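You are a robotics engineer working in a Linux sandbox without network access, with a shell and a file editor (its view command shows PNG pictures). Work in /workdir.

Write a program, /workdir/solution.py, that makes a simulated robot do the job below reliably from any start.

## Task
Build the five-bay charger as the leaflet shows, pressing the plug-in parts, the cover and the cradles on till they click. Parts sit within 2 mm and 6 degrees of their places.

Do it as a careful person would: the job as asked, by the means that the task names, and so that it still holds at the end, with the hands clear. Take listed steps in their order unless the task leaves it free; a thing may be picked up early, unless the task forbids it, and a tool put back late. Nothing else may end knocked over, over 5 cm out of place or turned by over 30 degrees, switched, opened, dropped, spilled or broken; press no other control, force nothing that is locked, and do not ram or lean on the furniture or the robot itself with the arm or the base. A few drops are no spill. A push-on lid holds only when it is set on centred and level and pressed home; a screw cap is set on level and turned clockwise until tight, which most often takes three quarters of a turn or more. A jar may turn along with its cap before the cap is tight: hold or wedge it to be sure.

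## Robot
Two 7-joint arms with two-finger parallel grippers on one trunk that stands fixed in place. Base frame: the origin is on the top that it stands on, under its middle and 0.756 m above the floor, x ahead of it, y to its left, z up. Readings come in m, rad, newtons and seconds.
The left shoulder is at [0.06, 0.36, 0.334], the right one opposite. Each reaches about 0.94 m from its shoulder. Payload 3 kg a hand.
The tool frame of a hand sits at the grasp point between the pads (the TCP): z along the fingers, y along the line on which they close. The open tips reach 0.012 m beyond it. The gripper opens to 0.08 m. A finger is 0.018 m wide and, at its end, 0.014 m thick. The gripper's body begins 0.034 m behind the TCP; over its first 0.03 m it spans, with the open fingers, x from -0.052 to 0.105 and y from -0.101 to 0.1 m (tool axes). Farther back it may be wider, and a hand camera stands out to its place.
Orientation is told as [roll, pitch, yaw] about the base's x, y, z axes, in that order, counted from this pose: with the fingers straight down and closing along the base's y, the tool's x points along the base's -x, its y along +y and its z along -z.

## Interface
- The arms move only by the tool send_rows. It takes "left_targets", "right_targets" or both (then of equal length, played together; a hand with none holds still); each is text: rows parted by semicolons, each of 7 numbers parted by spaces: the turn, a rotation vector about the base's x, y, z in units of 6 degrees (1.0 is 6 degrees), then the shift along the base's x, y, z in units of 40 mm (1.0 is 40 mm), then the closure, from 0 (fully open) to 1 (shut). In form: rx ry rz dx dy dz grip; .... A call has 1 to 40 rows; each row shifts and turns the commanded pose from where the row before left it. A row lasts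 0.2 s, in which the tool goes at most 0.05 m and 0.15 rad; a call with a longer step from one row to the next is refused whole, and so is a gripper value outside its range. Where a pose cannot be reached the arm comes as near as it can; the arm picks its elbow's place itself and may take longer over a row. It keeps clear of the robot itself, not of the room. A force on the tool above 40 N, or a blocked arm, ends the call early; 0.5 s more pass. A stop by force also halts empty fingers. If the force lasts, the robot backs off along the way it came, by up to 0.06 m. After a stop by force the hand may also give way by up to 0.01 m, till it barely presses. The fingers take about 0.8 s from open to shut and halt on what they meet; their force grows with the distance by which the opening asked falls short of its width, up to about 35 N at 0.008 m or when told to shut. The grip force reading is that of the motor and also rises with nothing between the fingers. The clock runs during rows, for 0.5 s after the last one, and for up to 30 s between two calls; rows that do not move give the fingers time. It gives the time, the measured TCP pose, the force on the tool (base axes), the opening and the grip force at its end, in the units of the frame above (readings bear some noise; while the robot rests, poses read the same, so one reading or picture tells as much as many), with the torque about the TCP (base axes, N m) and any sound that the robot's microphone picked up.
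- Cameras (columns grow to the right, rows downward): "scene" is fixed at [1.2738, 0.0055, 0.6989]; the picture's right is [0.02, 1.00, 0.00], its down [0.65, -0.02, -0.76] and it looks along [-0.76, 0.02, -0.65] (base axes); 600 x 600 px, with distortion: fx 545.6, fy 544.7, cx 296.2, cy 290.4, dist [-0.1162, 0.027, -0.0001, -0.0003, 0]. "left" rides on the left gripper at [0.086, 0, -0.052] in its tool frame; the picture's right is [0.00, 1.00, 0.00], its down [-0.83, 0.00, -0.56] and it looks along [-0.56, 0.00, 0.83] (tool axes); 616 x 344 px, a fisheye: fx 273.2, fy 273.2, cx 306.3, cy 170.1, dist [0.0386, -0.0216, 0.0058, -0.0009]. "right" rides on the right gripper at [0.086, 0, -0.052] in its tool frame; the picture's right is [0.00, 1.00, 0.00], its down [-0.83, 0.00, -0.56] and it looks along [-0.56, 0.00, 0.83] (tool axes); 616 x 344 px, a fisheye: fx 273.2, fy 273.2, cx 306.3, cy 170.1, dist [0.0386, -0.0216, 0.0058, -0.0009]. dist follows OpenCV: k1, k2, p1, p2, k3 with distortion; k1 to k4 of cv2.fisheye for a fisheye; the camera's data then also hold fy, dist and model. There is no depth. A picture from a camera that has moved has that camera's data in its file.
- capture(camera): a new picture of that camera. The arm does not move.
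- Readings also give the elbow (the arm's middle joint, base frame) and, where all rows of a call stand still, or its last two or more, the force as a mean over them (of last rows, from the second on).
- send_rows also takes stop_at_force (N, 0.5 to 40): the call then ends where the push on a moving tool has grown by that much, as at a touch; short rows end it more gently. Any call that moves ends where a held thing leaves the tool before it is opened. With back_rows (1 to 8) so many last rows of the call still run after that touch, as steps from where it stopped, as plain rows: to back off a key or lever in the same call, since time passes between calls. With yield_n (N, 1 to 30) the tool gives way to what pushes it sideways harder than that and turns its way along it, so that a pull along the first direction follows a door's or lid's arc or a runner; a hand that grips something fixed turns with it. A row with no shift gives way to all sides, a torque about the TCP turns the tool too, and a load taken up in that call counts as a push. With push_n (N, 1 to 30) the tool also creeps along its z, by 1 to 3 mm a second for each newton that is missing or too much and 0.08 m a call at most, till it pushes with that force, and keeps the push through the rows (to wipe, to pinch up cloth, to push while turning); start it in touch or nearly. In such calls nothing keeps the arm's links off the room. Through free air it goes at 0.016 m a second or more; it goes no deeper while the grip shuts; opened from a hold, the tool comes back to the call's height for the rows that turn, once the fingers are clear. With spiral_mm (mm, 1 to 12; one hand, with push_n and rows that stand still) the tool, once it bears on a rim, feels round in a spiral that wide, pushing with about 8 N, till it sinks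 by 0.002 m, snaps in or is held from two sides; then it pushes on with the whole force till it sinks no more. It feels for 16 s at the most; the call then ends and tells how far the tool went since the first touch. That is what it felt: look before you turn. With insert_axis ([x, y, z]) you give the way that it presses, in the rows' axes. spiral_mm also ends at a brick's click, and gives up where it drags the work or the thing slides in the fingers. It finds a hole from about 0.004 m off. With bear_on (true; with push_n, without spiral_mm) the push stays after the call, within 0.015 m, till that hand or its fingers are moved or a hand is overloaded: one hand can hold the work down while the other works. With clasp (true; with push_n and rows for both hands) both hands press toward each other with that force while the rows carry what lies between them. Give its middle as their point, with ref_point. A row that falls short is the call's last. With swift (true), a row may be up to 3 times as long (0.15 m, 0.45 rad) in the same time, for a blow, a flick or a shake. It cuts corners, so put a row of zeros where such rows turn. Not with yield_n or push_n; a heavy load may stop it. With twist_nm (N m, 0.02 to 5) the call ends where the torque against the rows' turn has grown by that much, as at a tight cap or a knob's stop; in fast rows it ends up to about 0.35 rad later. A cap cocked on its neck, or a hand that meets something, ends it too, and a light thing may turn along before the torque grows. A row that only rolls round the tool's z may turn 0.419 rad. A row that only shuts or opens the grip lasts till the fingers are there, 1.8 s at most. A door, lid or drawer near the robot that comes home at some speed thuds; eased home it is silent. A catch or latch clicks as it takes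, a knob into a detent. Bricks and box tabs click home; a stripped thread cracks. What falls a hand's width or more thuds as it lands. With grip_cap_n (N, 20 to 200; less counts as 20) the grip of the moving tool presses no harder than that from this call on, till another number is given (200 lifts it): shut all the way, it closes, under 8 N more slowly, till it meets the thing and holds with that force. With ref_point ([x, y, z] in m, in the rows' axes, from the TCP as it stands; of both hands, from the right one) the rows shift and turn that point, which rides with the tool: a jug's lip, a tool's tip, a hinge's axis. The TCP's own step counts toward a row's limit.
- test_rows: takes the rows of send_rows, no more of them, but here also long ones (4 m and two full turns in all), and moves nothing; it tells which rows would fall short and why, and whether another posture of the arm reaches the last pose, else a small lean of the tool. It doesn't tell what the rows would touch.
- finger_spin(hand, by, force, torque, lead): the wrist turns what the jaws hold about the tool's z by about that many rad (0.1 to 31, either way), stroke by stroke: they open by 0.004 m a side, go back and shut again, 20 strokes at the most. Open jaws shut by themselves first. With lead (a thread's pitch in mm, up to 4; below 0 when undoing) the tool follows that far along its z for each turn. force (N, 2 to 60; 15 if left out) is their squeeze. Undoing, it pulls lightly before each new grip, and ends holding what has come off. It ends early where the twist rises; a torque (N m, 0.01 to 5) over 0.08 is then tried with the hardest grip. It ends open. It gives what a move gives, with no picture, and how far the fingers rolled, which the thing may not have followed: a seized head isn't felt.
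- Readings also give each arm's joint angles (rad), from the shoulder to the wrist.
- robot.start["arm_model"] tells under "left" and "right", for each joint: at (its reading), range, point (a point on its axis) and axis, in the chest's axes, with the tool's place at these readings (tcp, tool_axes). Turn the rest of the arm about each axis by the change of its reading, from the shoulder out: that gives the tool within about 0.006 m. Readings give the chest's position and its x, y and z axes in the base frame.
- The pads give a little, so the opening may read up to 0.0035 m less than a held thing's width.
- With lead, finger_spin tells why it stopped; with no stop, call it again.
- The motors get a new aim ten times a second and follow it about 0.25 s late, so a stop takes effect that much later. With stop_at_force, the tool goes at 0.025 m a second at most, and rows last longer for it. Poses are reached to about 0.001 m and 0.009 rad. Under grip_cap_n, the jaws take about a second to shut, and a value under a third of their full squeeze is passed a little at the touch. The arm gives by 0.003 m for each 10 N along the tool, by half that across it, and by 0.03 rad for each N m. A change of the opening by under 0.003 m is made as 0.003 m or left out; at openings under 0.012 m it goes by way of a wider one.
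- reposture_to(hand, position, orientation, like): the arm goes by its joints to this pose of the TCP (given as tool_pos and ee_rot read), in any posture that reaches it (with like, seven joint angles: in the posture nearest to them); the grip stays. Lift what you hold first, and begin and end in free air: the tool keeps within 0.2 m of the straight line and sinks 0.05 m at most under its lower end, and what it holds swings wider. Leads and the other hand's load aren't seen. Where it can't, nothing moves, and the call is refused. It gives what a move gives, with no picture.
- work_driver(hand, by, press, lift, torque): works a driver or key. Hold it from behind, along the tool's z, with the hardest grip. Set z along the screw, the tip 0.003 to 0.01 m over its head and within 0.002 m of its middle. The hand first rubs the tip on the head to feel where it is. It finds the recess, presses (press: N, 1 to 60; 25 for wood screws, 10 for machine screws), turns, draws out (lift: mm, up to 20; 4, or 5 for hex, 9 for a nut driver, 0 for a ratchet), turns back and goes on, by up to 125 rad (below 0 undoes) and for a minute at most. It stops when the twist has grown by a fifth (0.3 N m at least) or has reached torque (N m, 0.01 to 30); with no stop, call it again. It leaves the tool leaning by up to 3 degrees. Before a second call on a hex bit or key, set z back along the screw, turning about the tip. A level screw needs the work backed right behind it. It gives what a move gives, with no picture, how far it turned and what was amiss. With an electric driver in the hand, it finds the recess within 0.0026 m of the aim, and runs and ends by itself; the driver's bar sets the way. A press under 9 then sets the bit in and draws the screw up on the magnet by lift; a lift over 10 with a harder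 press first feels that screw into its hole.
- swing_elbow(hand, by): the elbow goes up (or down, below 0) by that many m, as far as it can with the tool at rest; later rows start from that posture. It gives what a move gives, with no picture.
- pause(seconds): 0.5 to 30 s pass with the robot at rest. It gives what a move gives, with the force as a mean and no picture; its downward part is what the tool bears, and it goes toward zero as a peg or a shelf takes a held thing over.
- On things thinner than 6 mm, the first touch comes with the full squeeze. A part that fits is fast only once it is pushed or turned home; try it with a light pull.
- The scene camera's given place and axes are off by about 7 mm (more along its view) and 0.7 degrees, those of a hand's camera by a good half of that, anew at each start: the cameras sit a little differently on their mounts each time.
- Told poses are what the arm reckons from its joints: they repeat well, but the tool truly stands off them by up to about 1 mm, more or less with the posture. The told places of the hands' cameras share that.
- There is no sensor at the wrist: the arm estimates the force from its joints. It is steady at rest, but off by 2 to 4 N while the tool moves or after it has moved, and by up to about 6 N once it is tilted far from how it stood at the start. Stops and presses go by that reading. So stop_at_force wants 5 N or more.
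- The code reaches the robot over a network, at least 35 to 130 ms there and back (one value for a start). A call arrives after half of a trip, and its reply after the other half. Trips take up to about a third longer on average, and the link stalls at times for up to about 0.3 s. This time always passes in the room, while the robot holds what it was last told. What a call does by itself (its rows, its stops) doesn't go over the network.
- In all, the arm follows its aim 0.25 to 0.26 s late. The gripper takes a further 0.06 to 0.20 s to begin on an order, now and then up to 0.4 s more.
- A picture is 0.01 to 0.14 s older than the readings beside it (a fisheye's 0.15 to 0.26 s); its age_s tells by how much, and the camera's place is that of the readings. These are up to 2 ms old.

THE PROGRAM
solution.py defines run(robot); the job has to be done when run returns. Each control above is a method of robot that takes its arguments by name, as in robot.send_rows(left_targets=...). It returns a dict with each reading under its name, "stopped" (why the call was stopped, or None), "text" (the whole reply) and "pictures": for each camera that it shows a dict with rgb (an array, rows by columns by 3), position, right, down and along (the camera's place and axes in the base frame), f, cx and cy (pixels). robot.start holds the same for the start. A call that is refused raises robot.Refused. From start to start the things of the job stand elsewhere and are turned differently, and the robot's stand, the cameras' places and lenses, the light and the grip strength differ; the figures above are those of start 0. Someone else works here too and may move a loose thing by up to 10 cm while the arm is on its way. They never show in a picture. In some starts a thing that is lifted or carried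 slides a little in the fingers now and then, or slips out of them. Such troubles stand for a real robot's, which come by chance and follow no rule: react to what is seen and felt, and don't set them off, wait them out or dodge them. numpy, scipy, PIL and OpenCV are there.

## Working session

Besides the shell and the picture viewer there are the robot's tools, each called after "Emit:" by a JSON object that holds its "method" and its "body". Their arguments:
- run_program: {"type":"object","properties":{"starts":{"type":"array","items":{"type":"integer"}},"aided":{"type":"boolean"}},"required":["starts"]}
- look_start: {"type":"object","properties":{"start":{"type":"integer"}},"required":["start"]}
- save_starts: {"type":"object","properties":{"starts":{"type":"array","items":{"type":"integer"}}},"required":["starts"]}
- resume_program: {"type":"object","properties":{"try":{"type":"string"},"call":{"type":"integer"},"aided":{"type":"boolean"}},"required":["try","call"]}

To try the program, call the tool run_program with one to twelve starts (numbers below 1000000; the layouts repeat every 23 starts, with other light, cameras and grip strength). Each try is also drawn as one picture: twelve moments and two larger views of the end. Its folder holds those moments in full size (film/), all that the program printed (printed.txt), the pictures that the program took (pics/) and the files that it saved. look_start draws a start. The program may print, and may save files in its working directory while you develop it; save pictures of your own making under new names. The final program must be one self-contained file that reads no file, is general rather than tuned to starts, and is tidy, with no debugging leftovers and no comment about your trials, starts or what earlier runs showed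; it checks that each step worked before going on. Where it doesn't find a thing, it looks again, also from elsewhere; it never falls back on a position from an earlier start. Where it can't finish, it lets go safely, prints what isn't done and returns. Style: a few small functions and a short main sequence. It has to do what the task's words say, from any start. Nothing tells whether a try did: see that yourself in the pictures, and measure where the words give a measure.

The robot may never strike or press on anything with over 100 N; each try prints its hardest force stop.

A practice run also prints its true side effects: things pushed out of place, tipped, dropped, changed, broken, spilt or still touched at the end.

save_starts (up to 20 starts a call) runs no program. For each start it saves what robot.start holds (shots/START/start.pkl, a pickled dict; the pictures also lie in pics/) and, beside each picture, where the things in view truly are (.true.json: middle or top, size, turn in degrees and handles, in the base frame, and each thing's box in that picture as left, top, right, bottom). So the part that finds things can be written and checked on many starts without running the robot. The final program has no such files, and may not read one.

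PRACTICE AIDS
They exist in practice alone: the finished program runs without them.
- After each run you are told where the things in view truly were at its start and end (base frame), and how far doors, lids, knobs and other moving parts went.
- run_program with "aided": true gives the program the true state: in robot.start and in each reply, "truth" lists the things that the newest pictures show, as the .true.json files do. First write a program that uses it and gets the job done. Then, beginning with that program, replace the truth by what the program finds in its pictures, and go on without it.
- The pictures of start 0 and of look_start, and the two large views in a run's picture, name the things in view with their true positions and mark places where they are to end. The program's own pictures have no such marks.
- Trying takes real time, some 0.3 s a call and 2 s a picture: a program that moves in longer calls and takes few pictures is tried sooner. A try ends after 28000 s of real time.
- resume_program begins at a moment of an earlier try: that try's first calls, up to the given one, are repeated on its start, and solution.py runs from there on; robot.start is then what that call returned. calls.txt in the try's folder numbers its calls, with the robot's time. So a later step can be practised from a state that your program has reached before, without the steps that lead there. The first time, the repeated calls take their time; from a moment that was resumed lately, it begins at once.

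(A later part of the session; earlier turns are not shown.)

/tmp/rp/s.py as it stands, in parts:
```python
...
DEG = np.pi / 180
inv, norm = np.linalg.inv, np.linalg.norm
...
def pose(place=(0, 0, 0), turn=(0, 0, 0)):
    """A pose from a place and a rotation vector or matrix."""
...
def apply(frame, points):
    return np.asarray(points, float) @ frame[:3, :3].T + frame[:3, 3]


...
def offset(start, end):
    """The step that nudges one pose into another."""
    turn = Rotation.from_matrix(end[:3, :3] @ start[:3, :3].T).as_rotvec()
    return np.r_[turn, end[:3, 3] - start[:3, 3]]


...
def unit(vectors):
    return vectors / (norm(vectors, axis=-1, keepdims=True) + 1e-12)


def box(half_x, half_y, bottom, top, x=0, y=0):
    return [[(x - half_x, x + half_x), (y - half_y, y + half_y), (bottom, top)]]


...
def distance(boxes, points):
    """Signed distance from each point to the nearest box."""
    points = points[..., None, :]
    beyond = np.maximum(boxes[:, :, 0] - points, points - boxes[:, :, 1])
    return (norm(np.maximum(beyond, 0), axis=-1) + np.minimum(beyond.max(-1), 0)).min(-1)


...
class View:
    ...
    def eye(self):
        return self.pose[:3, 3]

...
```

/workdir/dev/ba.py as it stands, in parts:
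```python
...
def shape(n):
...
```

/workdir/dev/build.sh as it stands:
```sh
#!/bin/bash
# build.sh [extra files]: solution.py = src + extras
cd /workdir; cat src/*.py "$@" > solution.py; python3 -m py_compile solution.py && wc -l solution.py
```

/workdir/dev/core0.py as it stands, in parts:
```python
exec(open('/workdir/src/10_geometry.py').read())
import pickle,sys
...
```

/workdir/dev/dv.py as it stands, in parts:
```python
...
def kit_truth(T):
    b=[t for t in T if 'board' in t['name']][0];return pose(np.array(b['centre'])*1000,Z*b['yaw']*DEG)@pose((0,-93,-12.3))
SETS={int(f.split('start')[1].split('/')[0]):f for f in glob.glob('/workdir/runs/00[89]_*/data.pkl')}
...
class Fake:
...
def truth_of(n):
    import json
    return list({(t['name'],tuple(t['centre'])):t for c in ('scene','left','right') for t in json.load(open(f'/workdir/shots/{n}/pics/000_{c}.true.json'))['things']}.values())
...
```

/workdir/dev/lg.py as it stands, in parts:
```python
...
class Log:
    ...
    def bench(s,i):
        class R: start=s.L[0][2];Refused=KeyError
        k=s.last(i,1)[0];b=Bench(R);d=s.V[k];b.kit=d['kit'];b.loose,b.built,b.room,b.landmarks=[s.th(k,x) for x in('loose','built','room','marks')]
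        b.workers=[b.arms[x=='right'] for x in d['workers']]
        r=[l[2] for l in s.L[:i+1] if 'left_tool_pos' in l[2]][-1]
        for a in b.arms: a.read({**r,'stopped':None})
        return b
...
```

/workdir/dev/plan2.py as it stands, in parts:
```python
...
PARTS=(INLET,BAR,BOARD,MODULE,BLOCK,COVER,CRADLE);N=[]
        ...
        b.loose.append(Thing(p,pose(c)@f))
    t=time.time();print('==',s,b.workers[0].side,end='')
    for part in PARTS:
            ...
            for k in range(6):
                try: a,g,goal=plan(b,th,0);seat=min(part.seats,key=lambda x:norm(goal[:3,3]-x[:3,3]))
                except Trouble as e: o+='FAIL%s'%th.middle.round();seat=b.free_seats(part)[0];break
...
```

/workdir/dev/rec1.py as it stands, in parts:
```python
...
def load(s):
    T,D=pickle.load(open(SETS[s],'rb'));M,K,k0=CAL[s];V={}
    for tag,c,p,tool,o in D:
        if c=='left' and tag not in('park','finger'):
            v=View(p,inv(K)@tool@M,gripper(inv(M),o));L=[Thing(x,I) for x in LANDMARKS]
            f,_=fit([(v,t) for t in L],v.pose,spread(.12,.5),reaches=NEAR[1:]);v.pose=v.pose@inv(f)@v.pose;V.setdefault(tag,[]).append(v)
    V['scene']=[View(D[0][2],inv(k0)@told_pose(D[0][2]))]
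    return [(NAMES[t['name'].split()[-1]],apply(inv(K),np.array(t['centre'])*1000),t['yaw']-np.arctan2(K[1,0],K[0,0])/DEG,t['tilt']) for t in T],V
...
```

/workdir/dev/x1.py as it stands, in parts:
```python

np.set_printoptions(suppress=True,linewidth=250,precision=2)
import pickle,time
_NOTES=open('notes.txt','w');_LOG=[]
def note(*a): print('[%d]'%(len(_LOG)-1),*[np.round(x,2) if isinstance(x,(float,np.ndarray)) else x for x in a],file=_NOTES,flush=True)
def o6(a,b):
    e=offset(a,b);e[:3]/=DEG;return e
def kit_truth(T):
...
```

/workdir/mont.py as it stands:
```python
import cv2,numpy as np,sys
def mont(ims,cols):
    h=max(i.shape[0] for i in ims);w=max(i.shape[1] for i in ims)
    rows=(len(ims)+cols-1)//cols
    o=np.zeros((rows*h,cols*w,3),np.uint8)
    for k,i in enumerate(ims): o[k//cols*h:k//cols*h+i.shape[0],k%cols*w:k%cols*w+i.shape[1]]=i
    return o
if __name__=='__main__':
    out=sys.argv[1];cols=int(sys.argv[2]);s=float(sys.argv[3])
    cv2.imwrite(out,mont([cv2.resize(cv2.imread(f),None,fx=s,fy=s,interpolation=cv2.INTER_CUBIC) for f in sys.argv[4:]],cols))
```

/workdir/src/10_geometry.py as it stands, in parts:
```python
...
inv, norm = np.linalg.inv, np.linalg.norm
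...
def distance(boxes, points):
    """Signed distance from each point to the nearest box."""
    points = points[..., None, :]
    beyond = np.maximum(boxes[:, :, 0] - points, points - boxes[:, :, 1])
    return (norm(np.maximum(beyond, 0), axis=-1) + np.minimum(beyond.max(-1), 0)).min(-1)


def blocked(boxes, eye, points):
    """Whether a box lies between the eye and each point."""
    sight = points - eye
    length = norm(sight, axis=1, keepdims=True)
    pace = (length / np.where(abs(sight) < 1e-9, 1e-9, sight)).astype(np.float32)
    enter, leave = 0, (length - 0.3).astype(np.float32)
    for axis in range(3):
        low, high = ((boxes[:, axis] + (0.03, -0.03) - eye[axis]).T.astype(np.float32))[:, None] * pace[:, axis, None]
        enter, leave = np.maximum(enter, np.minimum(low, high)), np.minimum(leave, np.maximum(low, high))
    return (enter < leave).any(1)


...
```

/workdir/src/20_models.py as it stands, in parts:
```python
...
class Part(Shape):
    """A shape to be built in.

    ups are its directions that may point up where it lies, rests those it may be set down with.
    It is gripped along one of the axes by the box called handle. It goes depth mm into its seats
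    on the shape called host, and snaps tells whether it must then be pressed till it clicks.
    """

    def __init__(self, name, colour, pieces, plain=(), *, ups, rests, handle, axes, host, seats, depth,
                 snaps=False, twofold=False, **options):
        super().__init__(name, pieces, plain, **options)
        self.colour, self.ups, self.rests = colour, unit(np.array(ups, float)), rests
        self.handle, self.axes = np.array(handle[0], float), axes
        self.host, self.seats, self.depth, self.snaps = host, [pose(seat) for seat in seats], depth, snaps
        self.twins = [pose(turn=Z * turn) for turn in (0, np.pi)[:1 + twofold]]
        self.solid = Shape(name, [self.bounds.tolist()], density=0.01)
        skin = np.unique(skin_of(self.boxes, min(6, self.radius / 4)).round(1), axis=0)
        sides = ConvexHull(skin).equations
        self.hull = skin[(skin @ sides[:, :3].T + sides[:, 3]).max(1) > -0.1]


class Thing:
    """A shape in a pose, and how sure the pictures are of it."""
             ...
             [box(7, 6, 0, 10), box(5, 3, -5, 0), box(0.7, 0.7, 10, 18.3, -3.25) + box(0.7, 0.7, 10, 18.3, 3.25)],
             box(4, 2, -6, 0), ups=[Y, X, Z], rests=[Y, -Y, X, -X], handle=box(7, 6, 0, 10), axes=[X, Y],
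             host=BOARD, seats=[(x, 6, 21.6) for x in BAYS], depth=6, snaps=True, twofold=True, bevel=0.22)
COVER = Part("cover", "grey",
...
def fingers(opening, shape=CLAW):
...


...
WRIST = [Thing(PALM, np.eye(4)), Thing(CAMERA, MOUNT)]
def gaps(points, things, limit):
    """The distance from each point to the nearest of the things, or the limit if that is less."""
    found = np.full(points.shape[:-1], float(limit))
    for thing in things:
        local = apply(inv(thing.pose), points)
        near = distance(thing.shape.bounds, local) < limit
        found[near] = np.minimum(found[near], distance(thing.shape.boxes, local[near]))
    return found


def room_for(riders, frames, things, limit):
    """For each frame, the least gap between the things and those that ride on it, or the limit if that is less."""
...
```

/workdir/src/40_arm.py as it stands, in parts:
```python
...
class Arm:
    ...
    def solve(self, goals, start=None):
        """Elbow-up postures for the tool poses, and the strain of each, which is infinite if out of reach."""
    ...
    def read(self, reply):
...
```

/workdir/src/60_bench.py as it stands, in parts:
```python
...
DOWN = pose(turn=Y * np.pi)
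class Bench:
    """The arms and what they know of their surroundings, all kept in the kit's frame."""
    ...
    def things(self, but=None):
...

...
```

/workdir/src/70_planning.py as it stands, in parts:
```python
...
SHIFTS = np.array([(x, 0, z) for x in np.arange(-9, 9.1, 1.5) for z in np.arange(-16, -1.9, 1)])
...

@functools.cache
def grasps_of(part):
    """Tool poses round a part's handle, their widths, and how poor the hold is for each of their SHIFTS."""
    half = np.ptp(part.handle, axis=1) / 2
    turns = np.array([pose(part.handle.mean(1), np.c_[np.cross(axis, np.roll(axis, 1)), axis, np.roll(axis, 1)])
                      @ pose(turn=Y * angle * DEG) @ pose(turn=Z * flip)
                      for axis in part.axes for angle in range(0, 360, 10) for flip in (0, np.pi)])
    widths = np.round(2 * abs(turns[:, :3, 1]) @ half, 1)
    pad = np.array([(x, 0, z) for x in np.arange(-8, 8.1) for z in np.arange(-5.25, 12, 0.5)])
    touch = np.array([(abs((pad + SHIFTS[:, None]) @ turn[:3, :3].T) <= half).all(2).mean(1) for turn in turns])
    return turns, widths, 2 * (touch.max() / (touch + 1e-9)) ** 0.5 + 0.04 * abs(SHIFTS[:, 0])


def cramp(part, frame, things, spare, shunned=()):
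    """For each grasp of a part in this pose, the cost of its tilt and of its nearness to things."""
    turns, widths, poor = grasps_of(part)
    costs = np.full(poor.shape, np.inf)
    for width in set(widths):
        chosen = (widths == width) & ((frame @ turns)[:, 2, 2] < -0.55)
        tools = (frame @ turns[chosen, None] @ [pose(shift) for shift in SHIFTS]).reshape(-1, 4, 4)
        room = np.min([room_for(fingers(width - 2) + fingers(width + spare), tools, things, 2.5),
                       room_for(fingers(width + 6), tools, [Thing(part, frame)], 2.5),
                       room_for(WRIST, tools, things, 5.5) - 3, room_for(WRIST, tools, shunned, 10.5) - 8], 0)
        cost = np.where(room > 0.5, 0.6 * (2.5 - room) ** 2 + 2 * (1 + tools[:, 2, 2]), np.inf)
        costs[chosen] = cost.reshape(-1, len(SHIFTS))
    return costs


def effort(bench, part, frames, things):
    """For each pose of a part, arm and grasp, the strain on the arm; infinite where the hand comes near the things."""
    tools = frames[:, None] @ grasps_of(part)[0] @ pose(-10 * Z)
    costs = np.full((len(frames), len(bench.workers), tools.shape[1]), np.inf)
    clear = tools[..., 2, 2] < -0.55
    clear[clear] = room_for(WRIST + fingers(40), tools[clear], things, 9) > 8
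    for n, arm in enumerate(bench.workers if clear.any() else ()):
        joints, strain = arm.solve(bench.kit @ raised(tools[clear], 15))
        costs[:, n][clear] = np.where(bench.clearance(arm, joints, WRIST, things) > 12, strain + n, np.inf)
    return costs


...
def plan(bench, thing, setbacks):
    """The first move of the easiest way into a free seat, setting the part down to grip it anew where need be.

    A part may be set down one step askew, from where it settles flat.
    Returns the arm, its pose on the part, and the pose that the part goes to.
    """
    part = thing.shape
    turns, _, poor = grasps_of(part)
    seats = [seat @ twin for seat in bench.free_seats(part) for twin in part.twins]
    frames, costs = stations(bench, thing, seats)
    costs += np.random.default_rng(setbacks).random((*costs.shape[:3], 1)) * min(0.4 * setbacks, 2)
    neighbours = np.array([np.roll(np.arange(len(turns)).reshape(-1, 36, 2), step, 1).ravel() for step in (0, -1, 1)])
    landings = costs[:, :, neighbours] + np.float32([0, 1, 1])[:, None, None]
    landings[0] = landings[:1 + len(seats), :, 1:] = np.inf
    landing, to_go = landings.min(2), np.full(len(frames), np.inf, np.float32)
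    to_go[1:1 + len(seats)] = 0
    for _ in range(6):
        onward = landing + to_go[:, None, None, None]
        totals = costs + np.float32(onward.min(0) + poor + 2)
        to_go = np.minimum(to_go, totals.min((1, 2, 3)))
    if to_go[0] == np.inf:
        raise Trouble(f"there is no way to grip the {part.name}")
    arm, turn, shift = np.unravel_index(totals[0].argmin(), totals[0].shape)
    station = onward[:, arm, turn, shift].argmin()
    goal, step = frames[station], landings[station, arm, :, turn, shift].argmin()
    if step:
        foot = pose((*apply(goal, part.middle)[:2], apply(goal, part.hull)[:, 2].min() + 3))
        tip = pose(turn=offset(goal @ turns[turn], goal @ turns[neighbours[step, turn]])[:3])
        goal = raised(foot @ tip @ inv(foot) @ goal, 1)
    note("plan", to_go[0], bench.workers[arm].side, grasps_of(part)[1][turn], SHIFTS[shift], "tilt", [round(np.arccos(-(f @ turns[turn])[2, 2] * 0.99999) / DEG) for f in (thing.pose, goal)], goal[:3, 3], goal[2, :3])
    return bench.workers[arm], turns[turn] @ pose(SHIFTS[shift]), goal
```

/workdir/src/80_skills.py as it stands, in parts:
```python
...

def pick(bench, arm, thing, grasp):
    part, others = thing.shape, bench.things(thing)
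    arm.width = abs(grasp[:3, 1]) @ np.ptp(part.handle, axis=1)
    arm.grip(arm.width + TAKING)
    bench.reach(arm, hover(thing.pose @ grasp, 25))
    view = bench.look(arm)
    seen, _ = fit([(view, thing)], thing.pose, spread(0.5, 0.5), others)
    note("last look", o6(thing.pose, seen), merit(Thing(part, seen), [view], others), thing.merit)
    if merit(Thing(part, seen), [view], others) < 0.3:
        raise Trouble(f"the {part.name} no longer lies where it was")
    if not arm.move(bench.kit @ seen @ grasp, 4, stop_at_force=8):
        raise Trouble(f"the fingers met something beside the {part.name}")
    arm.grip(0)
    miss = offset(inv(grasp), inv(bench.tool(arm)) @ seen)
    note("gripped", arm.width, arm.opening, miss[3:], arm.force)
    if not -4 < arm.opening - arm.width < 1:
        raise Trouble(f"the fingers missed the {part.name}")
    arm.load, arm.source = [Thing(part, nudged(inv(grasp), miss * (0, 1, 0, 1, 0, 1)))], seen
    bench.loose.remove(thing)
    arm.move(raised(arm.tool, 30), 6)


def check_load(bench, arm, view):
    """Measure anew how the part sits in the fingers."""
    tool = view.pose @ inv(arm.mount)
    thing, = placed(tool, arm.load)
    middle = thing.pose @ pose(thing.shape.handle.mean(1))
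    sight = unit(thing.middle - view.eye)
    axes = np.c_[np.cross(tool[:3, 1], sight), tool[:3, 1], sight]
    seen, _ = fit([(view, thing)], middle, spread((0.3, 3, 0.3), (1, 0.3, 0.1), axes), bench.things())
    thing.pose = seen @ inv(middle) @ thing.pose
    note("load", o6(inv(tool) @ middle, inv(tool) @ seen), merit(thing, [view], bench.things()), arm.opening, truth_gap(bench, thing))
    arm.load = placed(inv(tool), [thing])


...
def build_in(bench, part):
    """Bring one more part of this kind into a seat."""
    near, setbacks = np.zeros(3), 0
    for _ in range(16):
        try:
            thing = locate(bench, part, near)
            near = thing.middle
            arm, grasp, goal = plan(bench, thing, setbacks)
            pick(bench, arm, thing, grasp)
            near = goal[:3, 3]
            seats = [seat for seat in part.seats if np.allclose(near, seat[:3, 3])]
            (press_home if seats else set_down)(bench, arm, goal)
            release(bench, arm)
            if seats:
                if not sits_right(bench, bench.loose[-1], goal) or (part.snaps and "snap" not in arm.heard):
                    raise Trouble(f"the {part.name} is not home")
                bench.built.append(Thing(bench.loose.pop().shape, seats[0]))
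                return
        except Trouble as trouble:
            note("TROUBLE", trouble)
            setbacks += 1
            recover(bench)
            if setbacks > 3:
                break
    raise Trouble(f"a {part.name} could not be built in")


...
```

```bash
cd /workdir; pkill -f plan2; cat > /tmp/t.py <<'E'
exec(open('/workdir/dev/dv.py').read());I=np.eye(4)
for s in range(23):
    b=Bench(Fake(s));T=truth_of(s);K=kit_truth(T)
    for t in T:
        c=np.array(t['centre'])*1000;best=[]
        for a in b.arms:
            d=unit((c-a.pivots[0])*(1,1,0));r=[]
            for lean in (0,5,10,15,20,30):
                r.append(a.solve(np.array([pose(c+15*Z,np.cross(d,Z)*lean*DEG)@pose(turn=Z*h*DEG)@DOWN@pose(-10*Z) for h in range(0,360,30)]))[1].min())
            best.append((min(r[:1]),min(r),a.side,norm((c-a.pivots[0])[:2]),r,(t['yaw']-np.arctan2(d[1],d[0])/DEG)%180))
        o=min(best)
        if o[0]>1.5: print(s,t['name'],t['tilt'],o[2],round(o[3]),np.round(o[4],1),'x-axis vs radial',round(o[5]))
print(a.limits)
E
python3 /tmp/t.py
```

```text
0 contact block 90 left 835 [inf inf inf 0.3 0.  0. ] x-axis vs radial 103
0 contact block 90 left 802 [inf 0.2 0.  0.  0.  0. ] x-axis vs radial 120
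1 contact block 90 left 814 [inf 1.6 0.1 0.  0.  0. ] x-axis vs radial 97
1 contact block 90 left 831 [inf inf 1.4 0.1 0.  0. ] x-axis vs radial 71
1 controller module 0 left 805 [inf 0.3 0.  0.  0.  0. ] x-axis vs radial 53
5 controller module 180 left 830 [inf inf 1.6 0.1 0.  0. ] x-axis vs radial 30
7 contact block 90 left 871 [inf inf inf inf inf 0.5] x-axis vs radial 52
7 contact block 90 left 849 [inf inf inf inf 0.3 0. ] x-axis vs radial 14
7 contact block 90 left 799 [inf 0.1 0.  0.  0.  0. ] x-axis vs radial 170
9 contact block 90 left 818 [inf inf 0.2 0.  0.  0. ] x-axis vs radial 113
9 contact block 90 left 823 [inf inf 0.4 0.  0.  0. ] x-axis vs radial 15
9 contact block 90 left 839 [inf inf inf 0.6 0.  0. ] x-axis vs radial 5
12 controller module 0 left 847 [inf inf inf 1.6 0.1 0. ] x-axis vs radial 139
13 contact block 90 left 806 [inf 0.4 0.  0.  0.  0. ] x-axis vs radial 106
13 contact block 90 left 828 [inf inf 1.2 0.1 0.  0. ] x-axis vs radial 164
14 contact block 90 left 844 [inf inf inf 1.2 0.1 0. ] x-axis vs radial 36
14 controller module 0 left 877 [inf inf inf inf inf 0.8] x-axis vs radial 104
15 contact block 90 left 812 [inf 1.2 0.  0.  0.  0. ] x-axis vs radial 36
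15 contact block 90 left 873 [inf inf inf inf inf  1.] x-axis vs radial 47
17 contact block 90 left 864 [inf inf inf inf inf 0.2] x-axis vs radial 9
18 contact block 90 left 807 [inf 0.3 0.  0.  0.  0. ] x-axis vs radial 108
18 contact block 90 left 816 [inf 1.6 0.1 0.  0.  0. ] x-axis vs radial 5
20 contact block 90 left 826 [inf inf 0.9 0.  0.  0. ] x-axis vs radial 57
21 contact block 90 left 802 [inf 0.2 0.  0.  0.  0. ] x-axis vs radial 164
21 contact block 90 left 828 [inf inf 1.3 0.1 0.  0. ] x-axis vs radial 129
[[-2.86 -1.73 -2.86  0.1  -2.86 -0.58 -3.65]
 [ 2.86  1.73  2.86  3.04  2.86  3.12  2.08]]
```

```bash
cd /workdir; python3 - <<'E'
import re
p='src/20_models.py';s=open(p).read()
s=s.replace("It is gripped along one of the axes by the box called handle. It goes depth mm into its seats\n    on the shape","Each of its handles is a box, the axes to grip it along, and a cost. It goes depth mm into its\n    seats on the shape")
s=s.replace("ups, rests, handle, axes, host","ups, rests, handles, host")
s=s.replace("""        self.colour, self.ups, self.rests = colour, unit(np.array(ups, float)), rests
        self.handle, self.axes = np.array(handle[0], float), axes
""","""        self.colour, self.ups, self.rests, self.handles = colour, unit(np.array(ups, float)), rests, handles
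""")
s=re.sub(r"handle=(box\([^)]*\)), axes=(\[[^\]]*\])",r"handles=[(\1, \2, 0)]",s)
s=s.replace("rests=[Y, -Y, X, -X], handles=[(box(7, 6, 0, 10), [X, Y], 0)],","rests=[Y, -Y, X, -X],\n             handles=[(box(7, 6, 0, 10), [X, Y], 0), (box(5, 2, -6, 18.3), [Z], 10)],")
open(p,'w').write(s)
p='src/70_planning.py';s=open(p).read()
a=s.index('@functools.cache');b=s.index('def effort(')
s=s[:a]+'''@functools.cache
def grasps_of(part):
    """Tool poses on a part, by turn and shift, the width gripped for each turn, and how poor each hold is."""
    pad = np.array([(x, 0, z) for x in np.arange(-7.75, 8, 0.5) for z in np.arange(-5.25, 12, 0.5)])
    grasps, widths, touch, costs = [], [], [], []
    for (limits,), axes, cost in part.handles:
        for axis, angle, flip in itertools.product(axes, range(0, 360, 10), (0, np.pi)):
            turn = pose(np.mean(limits, 1), np.c_[np.cross(axis, np.roll(axis, 1)), axis, np.roll(axis, 1)]) \\
                @ pose(turn=Y * angle * DEG) @ pose(turn=Z * flip)
            grasps.append(turn @ [pose(shift) for shift in SHIFTS])
            widths.append(np.ptp(limits, axis=1) @ axis)
            touch.append((distance(np.array([limits]), apply(turn, pad + SHIFTS[:, None])) < 0).mean(1))
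            clear = room_for(fingers(widths[-1] + 6), grasps[-1], [Thing(part, np.eye(4))], 2) > 1.4
            costs.append(np.where(clear, cost + 0.04 * abs(SHIFTS[:, 0]), np.inf))
    return np.array(grasps), np.array(widths), 2 * np.sqrt(np.max(touch) / np.maximum(touch, 1e-9)) + costs


def cramp(part, frame, things, spare, shunned=()):
    """For each grasp of a part in this pose, the cost of its tilt and of its nearness to things."""
    grasps, widths, poor = grasps_of(part)
    costs, tools = np.full(poor.shape, np.inf), frame @ grasps
    for width in set(widths):
        chosen = (widths[:, None] == width) & (tools[..., 2, 2] < -0.55) & (poor < 1.5 * poor.min(1, keepdims=True) + 6)
        room = np.min([room_for(fingers(width - 2) + fingers(width + spare), tools[chosen], things, 2.5),
                       room_for(WRIST, tools[chosen], things, 5.5) - 3,
                       room_for(WRIST, tools[chosen], shunned, 10.5) - 8], 0)
        costs[chosen] = np.where(room > 0.5, 0.6 * (2.5 - room) ** 2 + 2 * (1 + tools[chosen, 2, 2]), np.inf)
    return costs


'''+s[b:]
s=s.replace("frames[:, None] @ grasps_of(part)[0] @ pose(-10 * Z)","frames[:, None] @ grasps_of(part)[0][:, len(SHIFTS) // 2]")
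s=s.replace("    turns, _, poor = grasps_of(part)\n","    grasps, widths, poor = grasps_of(part)\n").replace("np.arange(len(turns))","np.arange(len(grasps))")
s=s.replace("offset(goal @ turns[turn], goal @ turns[neighbours[step, turn]])","offset(*goal @ grasps[neighbours[[0, step], turn], shift])")
s=s.replace("grasps_of(part)[1][turn]","widths[turn]").replace("(f @ turns[turn])","(f @ grasps[turn, shift])")
s=s.replace("turns[turn] @ pose(SHIFTS[shift]), goal","grasps[turn, shift], widths[turn], goal").replace("Returns the arm, its pose on the part, and","Returns the arm, its pose on the part, the width gripped, and")
open(p,'w').write(s)
p='src/80_skills.py';s=open(p).read()
s=s.replace("def pick(bench, arm, thing, grasp):","def pick(bench, arm, thing, grasp, width):").replace("pick(bench, arm, thing, grasp)\n","pick(bench, arm, thing, grasp, width)\n").replace("arm, grasp, goal = plan","arm, grasp, width, goal = plan")
s=s.replace("""    part, others = thing.shape, bench.things(thing)
    arm.width = abs(grasp[:3, 1]) @ np.ptp(part.handle, axis=1)
""","""    part, others, arm.width = thing.shape, bench.things(thing), width
""").replace("middle = thing.pose @ pose(thing.shape.handle.mean(1))","middle = tool @ pose(8 * Z)")
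open(p,'w').write(s)
p='src/20_models.py';s=open(p).read()
s=s.replace('''    for thing in things:
        back, sizes =''','''    centres = boxes[..., :3, 3].reshape(-1, 3)
    region = np.c_[centres.min(0, initial=1e6), centres.max(0, initial=-1e6)][None]
    for thing in things:
        if distance(region, thing.middle) > thing.shape.radius + norm(halves, axis=1).max() + limit:
            continue
        back, sizes =''')
open(p,'w').write(s)
E
sed -i 's/a,g,goal=plan/a,g,w,goal=plan/' dev/plan2.py
bash dev/build.sh dev/x1.py dev/rec.py; export OMP_NUM_THREADS=1 OPENBLAS_NUM_THREADS=1; python3 -m cProfile -s tottime dev/plan2.py 17 2>&1 | head -20 | cut -c1-150 >/tmp/o1  & python3 dev/plan2.py 9 > /tmp/o2 2>&1; wait; cat /tmp/o1 /tmp/o2
```

```text
1284 solution.py
== 17 right   inlet 7r   st bar 6r 6r    board 4r   module 6l    block 16rr 18rrNr 13rNr 18rrNr 33lrNr   cover 5r   cradle 4r 5r 6r 7l 8r  187s
         14214427 function calls (14195424 primitive calls) in 188.709 seconds

   Ordered by: internal time

   ncalls  tottime  percall  cumtime  percall filename:lineno(function)
   634150   82.593    0.000   82.593    0.000 {method 'reduce' of 'numpy.ufunc' objects}
     4395   33.544    0.008  131.194    0.030 20_models.py:145(room_for)
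    79535    9.417    0.000    9.438    0.000 10_geometry.py:33(apply)
    83285    8.320    0.000   43.253    0.001 10_geometry.py:71(distance)
    15943    6.071    0.000    6.071    0.000 {built-in method numpy._core._multiarray_umath.c_einsum}
     5150    5.927    0.001    5.975    0.001 _linalg.py:1689(svd)
    65727    5.532    0.000    7.558    0.000 numeric.py:1556(cross)
     5546    4.249    0.001    5.832    0.001 40_arm.py:34(links)
      198    3.753    0.019   24.054    0.121 40_arm.py:52(solve)
       24    3.416    0.142  186.943    7.789 70_planning.py:81(plan)
   174128    2.778    0.000   18.129    0.000 _linalg.py:2623(norm)
    39212    2.424    0.000    2.424    0.000 {method 'nonzero' of 'numpy.ndarray' objects}
        7    2.360    0.337   20.635    2.948 70_planning.py:9(grasps_of)
   116955    2.221    0.000    2.221    0.000 {built-in method builtins.abs}
== 9 left   inlet 5l   st bar 6l 6l    board 4l   module 4l    block 14ll 13lNl 25llNl FAIL[259. -85.  -3.] 30llNl   cover 5l   cradle 4l 5l 4l 5l 4l  166s
```

```bash
cd /workdir; python3 - <<'E'
p='src/10_geometry.py';s=open(p).read()
a=s.index("    points = points[..., None, :]");b=s.index("def blocked")
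s=s[:a]+'''    flat = np.ascontiguousarray(points.reshape(-1, 3).T)
    beyond = np.maximum(boxes[:, :, :1] - flat, flat - boxes[:, :, 1:])
    return (norm(np.maximum(beyond, 0), axis=1) + np.minimum(beyond.max(1), 0)).min(0).reshape(points.shape[:-1])


'''+s[b:]
open(p,'w').write(s)
p='src/20_models.py';s=open(p).read()
a=s.index("    centres = boxes")
s=s[:a]+'''    centres, radii = boxes[..., :3, 3].copy(), norm(halves, axis=1) + limit
    for thing in things:
        back, sizes = inv(thing.pose), np.ptp(thing.shape.boxes, axis=2) / 2
        frame, n = np.nonzero(distance(thing.shape.bounds, apply(back, centres)) < radii)
        local = back @ boxes[frame, n]
        spans, middles = local[:, :3, :3] * halves[n, None], thing.shape.boxes.mean(2)
        b, a = np.nonzero(np.all([abs(local[:, i, 3] - middles[:, i, None]) - sizes[:, i, None]
                                  < abs(spans[:, i]) @ np.ones(3) + limit for i in range(3)], 0))
        own = local[a, :3, :3].mT
        axes = unit(np.hstack([own, own * 0 + np.eye(3)] + [own @ np.cross(np.eye(3), axis) for axis in (X, Y, Z)]))
        gap = abs(axes @ (local[a, :3, 3] - middles[b])[..., None]) - abs(axes) @ sizes[b, :, None]
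        np.minimum.at(found, frame[a], (gap[..., 0] - abs(axes @ spans[a]) @ np.ones(3)).max(1))
    return found
'''
open(p,'w').write(s)
p='dev/plan2.py';s=open(p).read()
s=s.replace("    t=time.time();print('=='","    if s in SETS: b.loose=[Thing([p for p in PARTS if p.name==n][0],f) for n,f in pickle.load(open(f'/workdir/dev/found{s}.pkl','rb'))]\n    t=time.time();print('=='")
open(p,'w').write(s)
E
bash dev/build.sh dev/x1.py dev/rec.py; export OMP_NUM_THREADS=1 OPENBLAS_NUM_THREADS=1; python3 -m cProfile -s tottime dev/plan2.py 17 2>&1 | head -12 | cut -c1-150 >/tmp/o1  & python3 dev/plan2.py 9 > /tmp/o2 2>&1; wait; cat /tmp/o1 /tmp/o2; nohup python3 dev/plan2.py 1 2 4 5 7 8 10 11 12 13 14 15 16 18 19 20 21 22 > /tmp/o3 2>&1 &
```

```text
1282 solution.py
== 17 right   inlet 7r   st bar 6r 6r    board 4r   module 6l    block 17rNr 18rrNr 8r 18rrNr 33lrNr   cover 5r   cradle 5r 5r 6r 7l 8r  116s
         26139070 function calls (26120065 primitive calls) in 117.075 seconds

   Ordered by: internal time

   ncalls  tottime  percall  cumtime  percall filename:lineno(function)
     4173   27.569    0.007   75.418    0.018 20_models.py:145(room_for)
    56254   15.222    0.000   15.237    0.000 10_geometry.py:33(apply)
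   556065   11.388    0.000   11.388    0.000 {method 'reduce' of 'numpy.ufunc' objects}
    59806    6.694    0.000   12.765    0.000 10_geometry.py:71(distance)
    15153    5.730    0.000    5.730    0.000 {built-in method numpy._core._multiarray_umath.c_einsum}
     4890    5.579    0.001    5.628    0.001 _linalg.py:1689(svd)
== 9 left   inlet 5l   st bar 6l 6l    board 4l   module 4l    block 14ll 13lNl 25llNl 18lNl 30llNl   cover 5l   cradle 5l 5l 4l 5l 5l  110s
```

Emit:
{"method": "run_program", "body": {"starts": [0,2,3,5,8,13,14,17], "aided": true}}

```text
start 0: the program ran to its end; ended at 791 s after 483 calls; force stops 0; side effects: none; picture: runs/012_start0/film.png
truly, at the start (base frame, m): power inlet middle [0.228, -0.022, 0.011], turned 155.0 degrees; ballast bar middle [0.312, 0.048, 0.008], turned -1.0 degrees; ballast bar middle [0.676, 0.345, 0.008], turned -75.0 degrees; charger circuit board middle [0.537, 0.138, 0.016], turned 37.0 degrees; contact block middle [0.832, 0.179, 0.009], turned -141.0 degrees; contact block middle [0.869, 0.152, 0.0], turned -91.0 degrees; contact block middle [0.712, 0.047, 0.0], turned 149.0 degrees; contact block middle [0.708, 0.167, 0.009], turned 66.0 degrees; contact block middle [0.817, 0.095, 0.0], turned 101.0 degrees; controller module middle [0.749, 0.071, 0.001], turned 38.0 degrees; charger cover middle [0.487, 0.205, 0.017], turned 37.0 degrees; charger cradle middle [0.473, -0.043, 0.018], turned 26.0 degrees; charger cradle middle [0.407, -0.103, 0.018], turned 37.0 degrees; charger cradle middle [0.391, -0.194, 0.013], turned -53.0 degrees; charger cradle middle [0.314, -0.089, 0.018], turned 24.0 degrees; charger cradle middle [0.381, -0.01, 0.018], turned 66.0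 degrees
truly, at the end (base frame, m): power inlet middle [0.691, 0.135, 0.016], turned 37.0 degrees; charger circuit board middle [0.594, 0.063, 0.021], turned 37.0 degrees; contact block middle [0.59, 0.067, 0.032], turned 37.0 degrees; contact block middle [0.869, 0.152, 0.0], turned -91.0 degrees; contact block middle [0.517, 0.013, 0.032], turned -143.0 degrees; contact block middle [0.627, 0.095, 0.032], turned -143.0 degrees; contact block middle [0.664, 0.122, 0.032], turned -143.0 degrees; controller module middle [0.582, 0.04, 0.027], turned 37.0 degrees; charger cover middle [0.487, 0.205, 0.017], turned 37.0 degrees; charger cradle middle [0.473, -0.043, 0.018], turned 26.0 degrees; charger cradle middle [0.407, -0.103, 0.018], turned 37.0 degrees; charger cradle middle [0.391, -0.194, 0.013], turned -53.0 degrees; charger cradle middle [0.315, -0.089, 0.018], turned 24.0 degrees; charger cradle middle [0.381, -0.011, 0.018], turned 66.0 degrees
Stopped, as a contact block could not be built in. Not built in: 1 contact block, 1 cover, 5 cradle.

start 2: the program ran to its end; ended at 1538 s after 1011 calls; force stops 0; side effects: none; picture: runs/012_start2/film.png
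truly, at the start (base frame, m): power inlet middle [0.319, -0.054, 0.014], turned -104.0 degrees; ballast bar middle [0.304, 0.062, 0.012], turned 149.0 degrees; ballast bar middle [0.614, 0.405, 0.012], turned 112.0 degrees; charger circuit board middle [0.511, 0.169, 0.019], turned 51.0 degrees; contact block middle [0.818, 0.252, 0.004], turned 78.0 degrees; contact block middle [0.734, 0.218, 0.013], turned -156.0 degrees; contact block middle [0.754, 0.373, 0.014], turned -98.0 degrees; contact block middle [0.796, 0.158, 0.004], turned -106.0 degrees; contact block middle [0.77, 0.255, 0.013], turned 41.0 degrees; controller module middle [0.734, 0.421, 0.014], turned -72.0 degrees; charger cover middle [0.421, 0.207, 0.021], turned -125.0 degrees; charger cradle middle [0.546, -0.036, 0.022], turned -38.0 degrees; charger cradle middle [0.446, -0.097, 0.022], turned 51.0 degrees; charger cradle middle [0.46, -0.181, 0.018], turned 69.0 degrees; charger cradle middle [0.269, 0.003, 0.022], turned -42.0 degrees; charger cradle middle [0.401, -0.018, 0.022], turned -138.0 degrees
truly, at the end (base frame, m): power inlet middle [0.658, 0.206, 0.027], turned 52.0 degrees; charger circuit board middle [0.583, 0.112, 0.029], turned 52.0 degrees; contact block middle [0.55, 0.079, 0.039], turned 52.0 degrees; contact block middle [0.522, 0.043, 0.038], turned -128.0 degrees; controller module middle [0.578, 0.087, 0.034], turned 53.0 degrees; charger cover middle [0.583, 0.111, 0.037], turned 52.0 degrees; charger cradle middle [0.64, 0.183, 0.059], turned 52.0 degrees; charger cradle middle [0.612, 0.147, 0.058], turned 52.0 degrees; charger cradle middle [0.583, 0.111, 0.057], turned 52.0 degrees; charger cradle middle [0.269, 0.002, 0.022], turned -42.0 degrees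; charger cradle middle [0.526, 0.038, 0.054], turned 52.0 degrees
Stopped, as a cradle could not be built in. Not built in: 2 cradle.

start 3: the program ran to its end; ended at 1415 s after 829 calls; force stops 0; side effects: none; picture: runs/012_start3/film.png
truly, at the start (base frame, m): power inlet middle [0.235, -0.114, 0.007], turned 113.0 degrees; ballast bar middle [0.289, -0.041, 0.005], turned 138.0 degrees; ballast bar middle [0.65, 0.071, 0.005], turned -72.0 degrees; charger circuit board middle [0.483, -0.034, 0.012], turned 15.0 degrees; contact block middle [0.7, 0.032, 0.006], turned 66.0 degrees; contact block middle [0.674, -0.172, -0.002], turned -173.0 degrees; contact block middle [0.753, 0.069, 0.006], turned -111.0 degrees; contact block middle [0.716, -0.137, 0.006], turned 46.0 degrees; contact block middle [0.772, -0.164, -0.003], turned -46.0 degrees; controller module middle [0.751, 0.016, 0.007], turned -19.0 degrees; charger cover middle [0.462, 0.047, 0.013], turned 15.0 degrees; charger cradle middle [0.342, -0.229, 0.014], turned 116.0 degrees; charger cradle middle [0.176, -0.099, 0.014], turned -179.0 degrees; charger cradle middle [0.218, -0.268, 0.014], turned -48.0 degrees; charger cradle middle [0.335, -0.106, 0.014], turned -170.0 degrees; charger cradle middle [0.426, -0.237, 0.01], turned 70.0 degrees
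truly, at the end (base frame, m): power inlet middle [0.625, -0.094, 0.012], turned 15.0 degrees; contact block middle [0.596, -0.095, 0.028], turned -165.0 degrees; contact block middle [0.462, -0.13, 0.028], turned -165.0 degrees; contact block middle [0.551, -0.107, 0.028], turned -166.0 degrees; contact block middle [0.418, -0.142, 0.028], turned 14.0 degrees; contact block middle [0.507, -0.118, 0.028], turned 14.0 degrees; charger cover middle [0.508, -0.125, 0.026], turned 15.0 degrees; charger cradle middle [0.464, -0.136, 0.045], turned 15.0 degrees; charger cradle middle [0.508, -0.125, 0.045], turned 15.0 degrees; charger cradle middle [0.419, -0.148, 0.045], turned 15.0 degrees; charger cradle middle [0.553, -0.113, 0.045], turned 15.0 degrees; charger cradle middle [0.597, -0.101, 0.045], turned 15.0 degrees
The charger is built.

start 5: the program ran to its end; ended at 495 s after 314 calls; force stops 0; side effects: none; picture: runs/012_start5/film.png
truly, at the start (base frame, m): power inlet middle [0.336, -0.004, 0.009], turned -88.0 degrees; ballast bar middle [0.3, 0.102, 0.007], turned -23.0 degrees; ballast bar middle [0.678, 0.367, 0.007], turned -139.0 degrees; charger circuit board middle [0.55, 0.161, 0.014], turned 38.0 degrees; contact block middle [0.809, 0.244, 0.008], turned 70.0 degrees; contact block middle [0.839, 0.21, 0.008], turned 106.0 degrees; contact block middle [0.608, 0.153, 0.008], turned -141.0 degrees; contact block middle [0.773, 0.139, 0.008], turned -18.0 degrees; contact block middle [0.762, 0.309, 0.008], turned -131.0 degrees; controller module middle [0.89, 0.349, 0.0], turned 29.0 degrees; charger cover middle [0.498, 0.227, 0.016], turned 38.0 degrees; charger cradle middle [0.568, -0.033, 0.016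], turned -11.0 degrees; charger cradle middle [0.372, -0.124, 0.016], turned 111.0 degrees; charger cradle middle [0.411, -0.178, 0.011], turned -52.0 degrees; charger cradle middle [0.412, 0.004, 0.016], turned 38.0 degrees; charger cradle middle [0.24, -0.022, 0.015], turned 161.0 degrees
truly, at the end (base frame, m): power inlet middle [0.704, 0.162, 0.014], turned 38.0 degrees; charger circuit board middle [0.609, 0.088, 0.019], turned 38.0 degrees; contact block middle [0.809, 0.244, 0.008], turned 70.0 degrees; contact block middle [0.84, 0.21, 0.008], turned 106.0 degrees; contact block middle [0.608, 0.153, 0.008], turned -141.0 degrees; contact block middle [0.773, 0.139, 0.008], turned -18.0 degrees; contact block middle [0.762, 0.309, 0.008], turned -131.0 degrees; controller module middle [0.604, 0.056, 0.027], turned -142.0 degrees; charger cover middle [0.498, 0.227, 0.016], turned 38.0 degrees; charger cradle middle [0.569, -0.033, 0.016], turned -11.0 degrees; charger cradle middle [0.372, -0.124, 0.016], turned 111.0 degrees; charger cradle middle [0.412, -0.179, 0.011], turned -52.0 degrees; charger cradle middle [0.412, 0.004, 0.016], turned 38.0 degrees; charger cradle middle [0.24, -0.022, 0.015], turned 160.0 degrees
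Stopped, as a controller module could not be built in. Not built in: 1 controller module, 5 contact block, 1 cover, 5 cradle.

start 8: the program ran to its end; ended at 327 s after 210 calls; force stops 0; side effects: none; picture: runs/012_start8/film.png
truly, at the start (base frame, m): power inlet middle [0.311, 0.092, 0.014], turned 7.0 degrees; ballast bar middle [0.427, 0.123, 0.012], turned 130.0 degrees; ballast bar middle [0.63, 0.397, 0.012], turned 109.0 degrees; charger circuit board middle [0.559, 0.232, 0.019], turned 55.0 degrees; contact block middle [0.799, 0.388, 0.013], turned -119.0 degrees; contact block middle [0.682, 0.362, 0.013], turned 71.0 degrees; contact block middle [0.645, 0.487, 0.013], turned 151.0 degrees; contact block middle [0.824, 0.32, 0.013], turned -8.0 degrees; contact block middle [0.735, 0.343, 0.013], turned 98.0 degrees; controller module middle [0.77, 0.208, 0.009], turned -49.0 degrees; charger cover middle [0.49, 0.281, 0.02], turned 55.0 degrees; charger cradle middle [0.655, 0.085, 0.021], turned -147.0 degrees; charger cradle middle [0.325, -0.007, 0.021], turned 120.0 degrees; charger cradle middle [0.508, -0.076, 0.021], turned 153.0 degrees; charger cradle middle [0.486, 0.063, 0.021], turned 55.0 degrees; charger cradle middle [0.408, -0.015, 0.021], turned 163.0 degrees
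truly, at the end (base frame, m): power inlet middle [0.705, 0.277, 0.019], turned 55.0 degrees; charger circuit board middle [0.636, 0.179, 0.024], turned 55.0 degrees; contact block middle [0.799, 0.388, 0.013], turned -119.0 degrees; contact block middle [0.682, 0.362, 0.013], turned 71.0 degrees; contact block middle [0.645, 0.487, 0.013], turned 151.0 degrees; contact block middle [0.824, 0.32, 0.013], turned -8.0 degrees; contact block middle [0.735, 0.343, 0.013], turned 98.0 degrees; controller module middle [0.77, 0.208, 0.009], turned -49.0 degrees; charger cover middle [0.49, 0.281, 0.02], turned 55.0 degrees; charger cradle middle [0.655, 0.085, 0.021], turned -147.0 degrees; charger cradle middle [0.325, -0.007, 0.021], turned 120.0 degrees; charger cradle middle [0.508, -0.076, 0.021], turned 153.0 degrees; charger cradle middle [0.486, 0.063, 0.021], turned 55.0 degrees; charger cradle middle [0.408, -0.015, 0.021], turned 163.0 degrees
Stopped, as a controller module could not be built in. Not built in: 1 controller module, 5 contact block, 1 cover, 5 cradle.

start 13: the program ran to its end; ended at 1022 s after 691 calls; force stops 0; side effects: none; picture: runs/012_start13/film.png
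truly, at the start (base frame, m): power inlet middle [0.196, 0.034, 0.009], turned -6.0 degrees; ballast bar middle [0.295, 0.026, 0.007], turned 27.0 degrees; ballast bar middle [0.667, 0.299, 0.007], turned 86.0 degrees; charger circuit board middle [0.509, 0.116, 0.014], turned 31.0 degrees; contact block middle [0.768, 0.046, -0.001], turned -114.0 degrees; contact block middle [0.689, 0.2, 0.008], turned 164.0 degrees; contact block middle [0.647, -0.01, 0.0], turned -152.0 degrees; contact block middle [0.808, 0.06, -0.001], turned 84.0 degrees; contact block middle [0.839, 0.079, -0.001], turned 144.0 degrees; controller module middle [0.736, 0.31, 0.009], turned 98.0 degrees; charger cover middle [0.474, 0.196, 0.016], turned 22.0 degrees; charger cradle middle [0.414, -0.076, 0.017], turned 31.0 degrees; charger cradle middle [0.345, -0.148, 0.017], turned -108.0 degrees; charger cradle middle [0.454, -0.13, 0.011], turned -58.0 degrees; charger cradle middle [0.357, -0.016, 0.017], turned -3.0 degrees; charger cradle middle [0.236, 0.079, 0.017], turned 76.0 degrees
truly, at the end (base frame, m): power inlet middle [0.662, 0.097, 0.014], turned 31.0 degrees; contact block middle [0.635, 0.087, 0.031], turned -149.0 degrees; contact block middle [0.595, 0.064, 0.031], turned -150.0 degrees; contact block middle [0.476, -0.007, 0.031], turned -150.0 degrees; contact block middle [0.556, 0.04, 0.031], turned 31.0 degrees; contact block middle [0.516, 0.017, 0.031], turned -149.0 degrees; charger cover middle [0.558, 0.035, 0.028], turned 31.0 degrees; charger cradle middle [0.479, -0.012, 0.048], turned 31.0 degrees; charger cradle middle [0.558, 0.035, 0.048], turned 31.0 degrees; charger cradle middle [0.637, 0.082, 0.048], turned 31.0 degrees; charger cradle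 middle [0.598, 0.058, 0.048], turned 31.0 degrees; charger cradle middle [0.518, 0.011, 0.048], turned 31.0 degrees
The charger is built.

start 14: the program ran to its end; ended at 457 s after 325 calls; force stops 0; side effects: none; picture: runs/012_start14/film.png
truly, at the start (base frame, m): power inlet middle [0.58, -0.022, 0.008], turned -124.0 degrees; ballast bar middle [0.363, 0.123, 0.011], turned -151.0 degrees; ballast bar middle [0.726, 0.333, 0.011], turned 38.0 degrees; charger circuit board middle [0.553, 0.177, 0.018], turned 34.0 degrees; contact block middle [0.814, 0.27, 0.012], turned 76.0 degrees; contact block middle [0.791, 0.226, 0.012], turned -180.0 degrees; contact block middle [0.709, 0.4, 0.012], turned 89.0 degrees; contact block middle [0.879, 0.157, 0.003], turned 22.0 degrees; contact block middle [0.79, 0.118, 0.004], turned -145.0 degrees; controller module middle [0.928, 0.236, 0.013], turned -84.0 degrees; charger cover middle [0.506, 0.247, 0.02], turned 34.0 degrees; charger cradle middle [0.443, 0.007, 0.02], turned 154.0 degrees; charger cradle middle [0.289, -0.021, 0.02], turned -101.0 degrees; charger cradle middle [0.382, -0.153, 0.018], turned -111.0 degrees; charger cradle middle [0.254, 0.064, 0.02], turned 37.0 degrees; charger cradle middle [0.442, -0.088, 0.02], turned 165.0 degrees
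truly, at the end (base frame, m): power inlet middle [0.707, 0.167, 0.018], turned 34.0 degrees; charger circuit board middle [0.609, 0.098, 0.027], turned 33.0 degrees; contact block middle [0.814, 0.27, 0.012], turned 76.0 degrees; contact block middle [0.791, 0.226, 0.012], turned -180.0 degrees; contact block middle [0.709, 0.4, 0.012], turned 89.0 degrees; contact block middle [0.879, 0.157, 0.003], turned 22.0 degrees; contact block middle [0.79, 0.118, 0.004], turned -145.0 degrees; controller module middle [0.595, 0.077, 0.032], turned 34.0 degrees; charger cover middle [0.507, 0.246, 0.02], turned 34.0 degrees; charger cradle middle [0.443, 0.007, 0.02], turned 154.0 degrees; charger cradle middle [0.289, -0.021, 0.02], turned -101.0 degrees; charger cradle middle [0.383, -0.153, 0.018], turned -111.0 degrees; charger cradle middle [0.255, 0.064, 0.02], turned 37.0 degrees; charger cradle middle [0.442, -0.088, 0.02], turned 165.0 degrees
Stopped, as a controller module could not be built in. Not built in: 1 controller module, 5 contact block, 1 cover, 5 cradle.

start 17: the program ran to its end; ended at 204 s after 118 calls; force stops 0; side effects: none; picture: runs/012_start17/film.png
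truly, at the start (base frame, m): power inlet middle [0.309, -0.255, 0.007], turned 29.0 degrees; ballast bar middle [0.306, -0.012, 0.005], turned -146.0 degrees; ballast bar middle [0.687, 0.12, 0.005], turned -86.0 degrees; charger circuit board middle [0.492, -0.037, 0.012], turned 14.0 degrees; contact block middle [0.669, -0.152, 0.006], turned -139.0 degrees; contact block middle [0.731, 0.032, 0.006], turned 55.0 degrees; contact block middle [0.863, 0.041, -0.003], turned -13.0 degrees; contact block middle [0.68, -0.014, 0.006], turned -166.0 degrees; contact block middle [0.649, -0.046, 0.006], turned -30.0 degrees; controller module middle [0.807, 0.097, 0.007], turned 130.0 degrees; charger cover middle [0.471, 0.045, 0.013], turned 14.0 degrees; charger cradle middle [0.345, -0.193, 0.014], turned 14.0 degrees; charger cradle middle [0.276, -0.182, 0.014], turned -111.0 degrees; charger cradle middle [0.213, -0.226, 0.014], turned 14.0 degrees; charger cradle middle [0.607, -0.19, 0.012], turned 142.0 degrees; charger cradle middle [0.171, -0.076, 0.014], turned -114.0 degrees
truly, at the end (base frame, m): power inlet middle [0.632, -0.098, 0.012], turned 14.0 degrees; ballast bar middle [0.306, -0.012, 0.005], turned -146.0 degrees; ballast bar middle [0.687, 0.12, 0.005], turned -86.0 degrees; charger circuit board middle [0.492, -0.037, 0.012], turned 14.0 degrees; contact block middle [0.669, -0.152, 0.006], turned -139.0 degrees; contact block middle [0.731, 0.032, 0.006], turned 55.0 degrees; contact block middle [0.863, 0.041, -0.003], turned -13.0 degrees; contact block middle [0.68, -0.014, 0.006], turned -166.0 degrees; contact block middle [0.649, -0.046, 0.006], turned -30.0 degrees; controller module middle [0.807, 0.097, 0.007], turned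 130.0 degrees; charger cover middle [0.471, 0.045, 0.013], turned 14.0 degrees; charger cradle middle [0.345, -0.193, 0.014], turned 14.0 degrees; charger cradle middle [0.276, -0.182, 0.014], turned -111.0 degrees; charger cradle middle [0.213, -0.226, 0.014], turned 14.0 degrees; charger cradle middle [0.607, -0.19, 0.012], turned 142.0 degrees; charger cradle middle [0.171, -0.076, 0.014], turned -114.0 degrees
Stopped, as a ballast bar could not be built in. Not built in: 2 ballast bar, 1 circuit board, 1 controller module, 5 contact block, 1 cover, 5 cradle.
```

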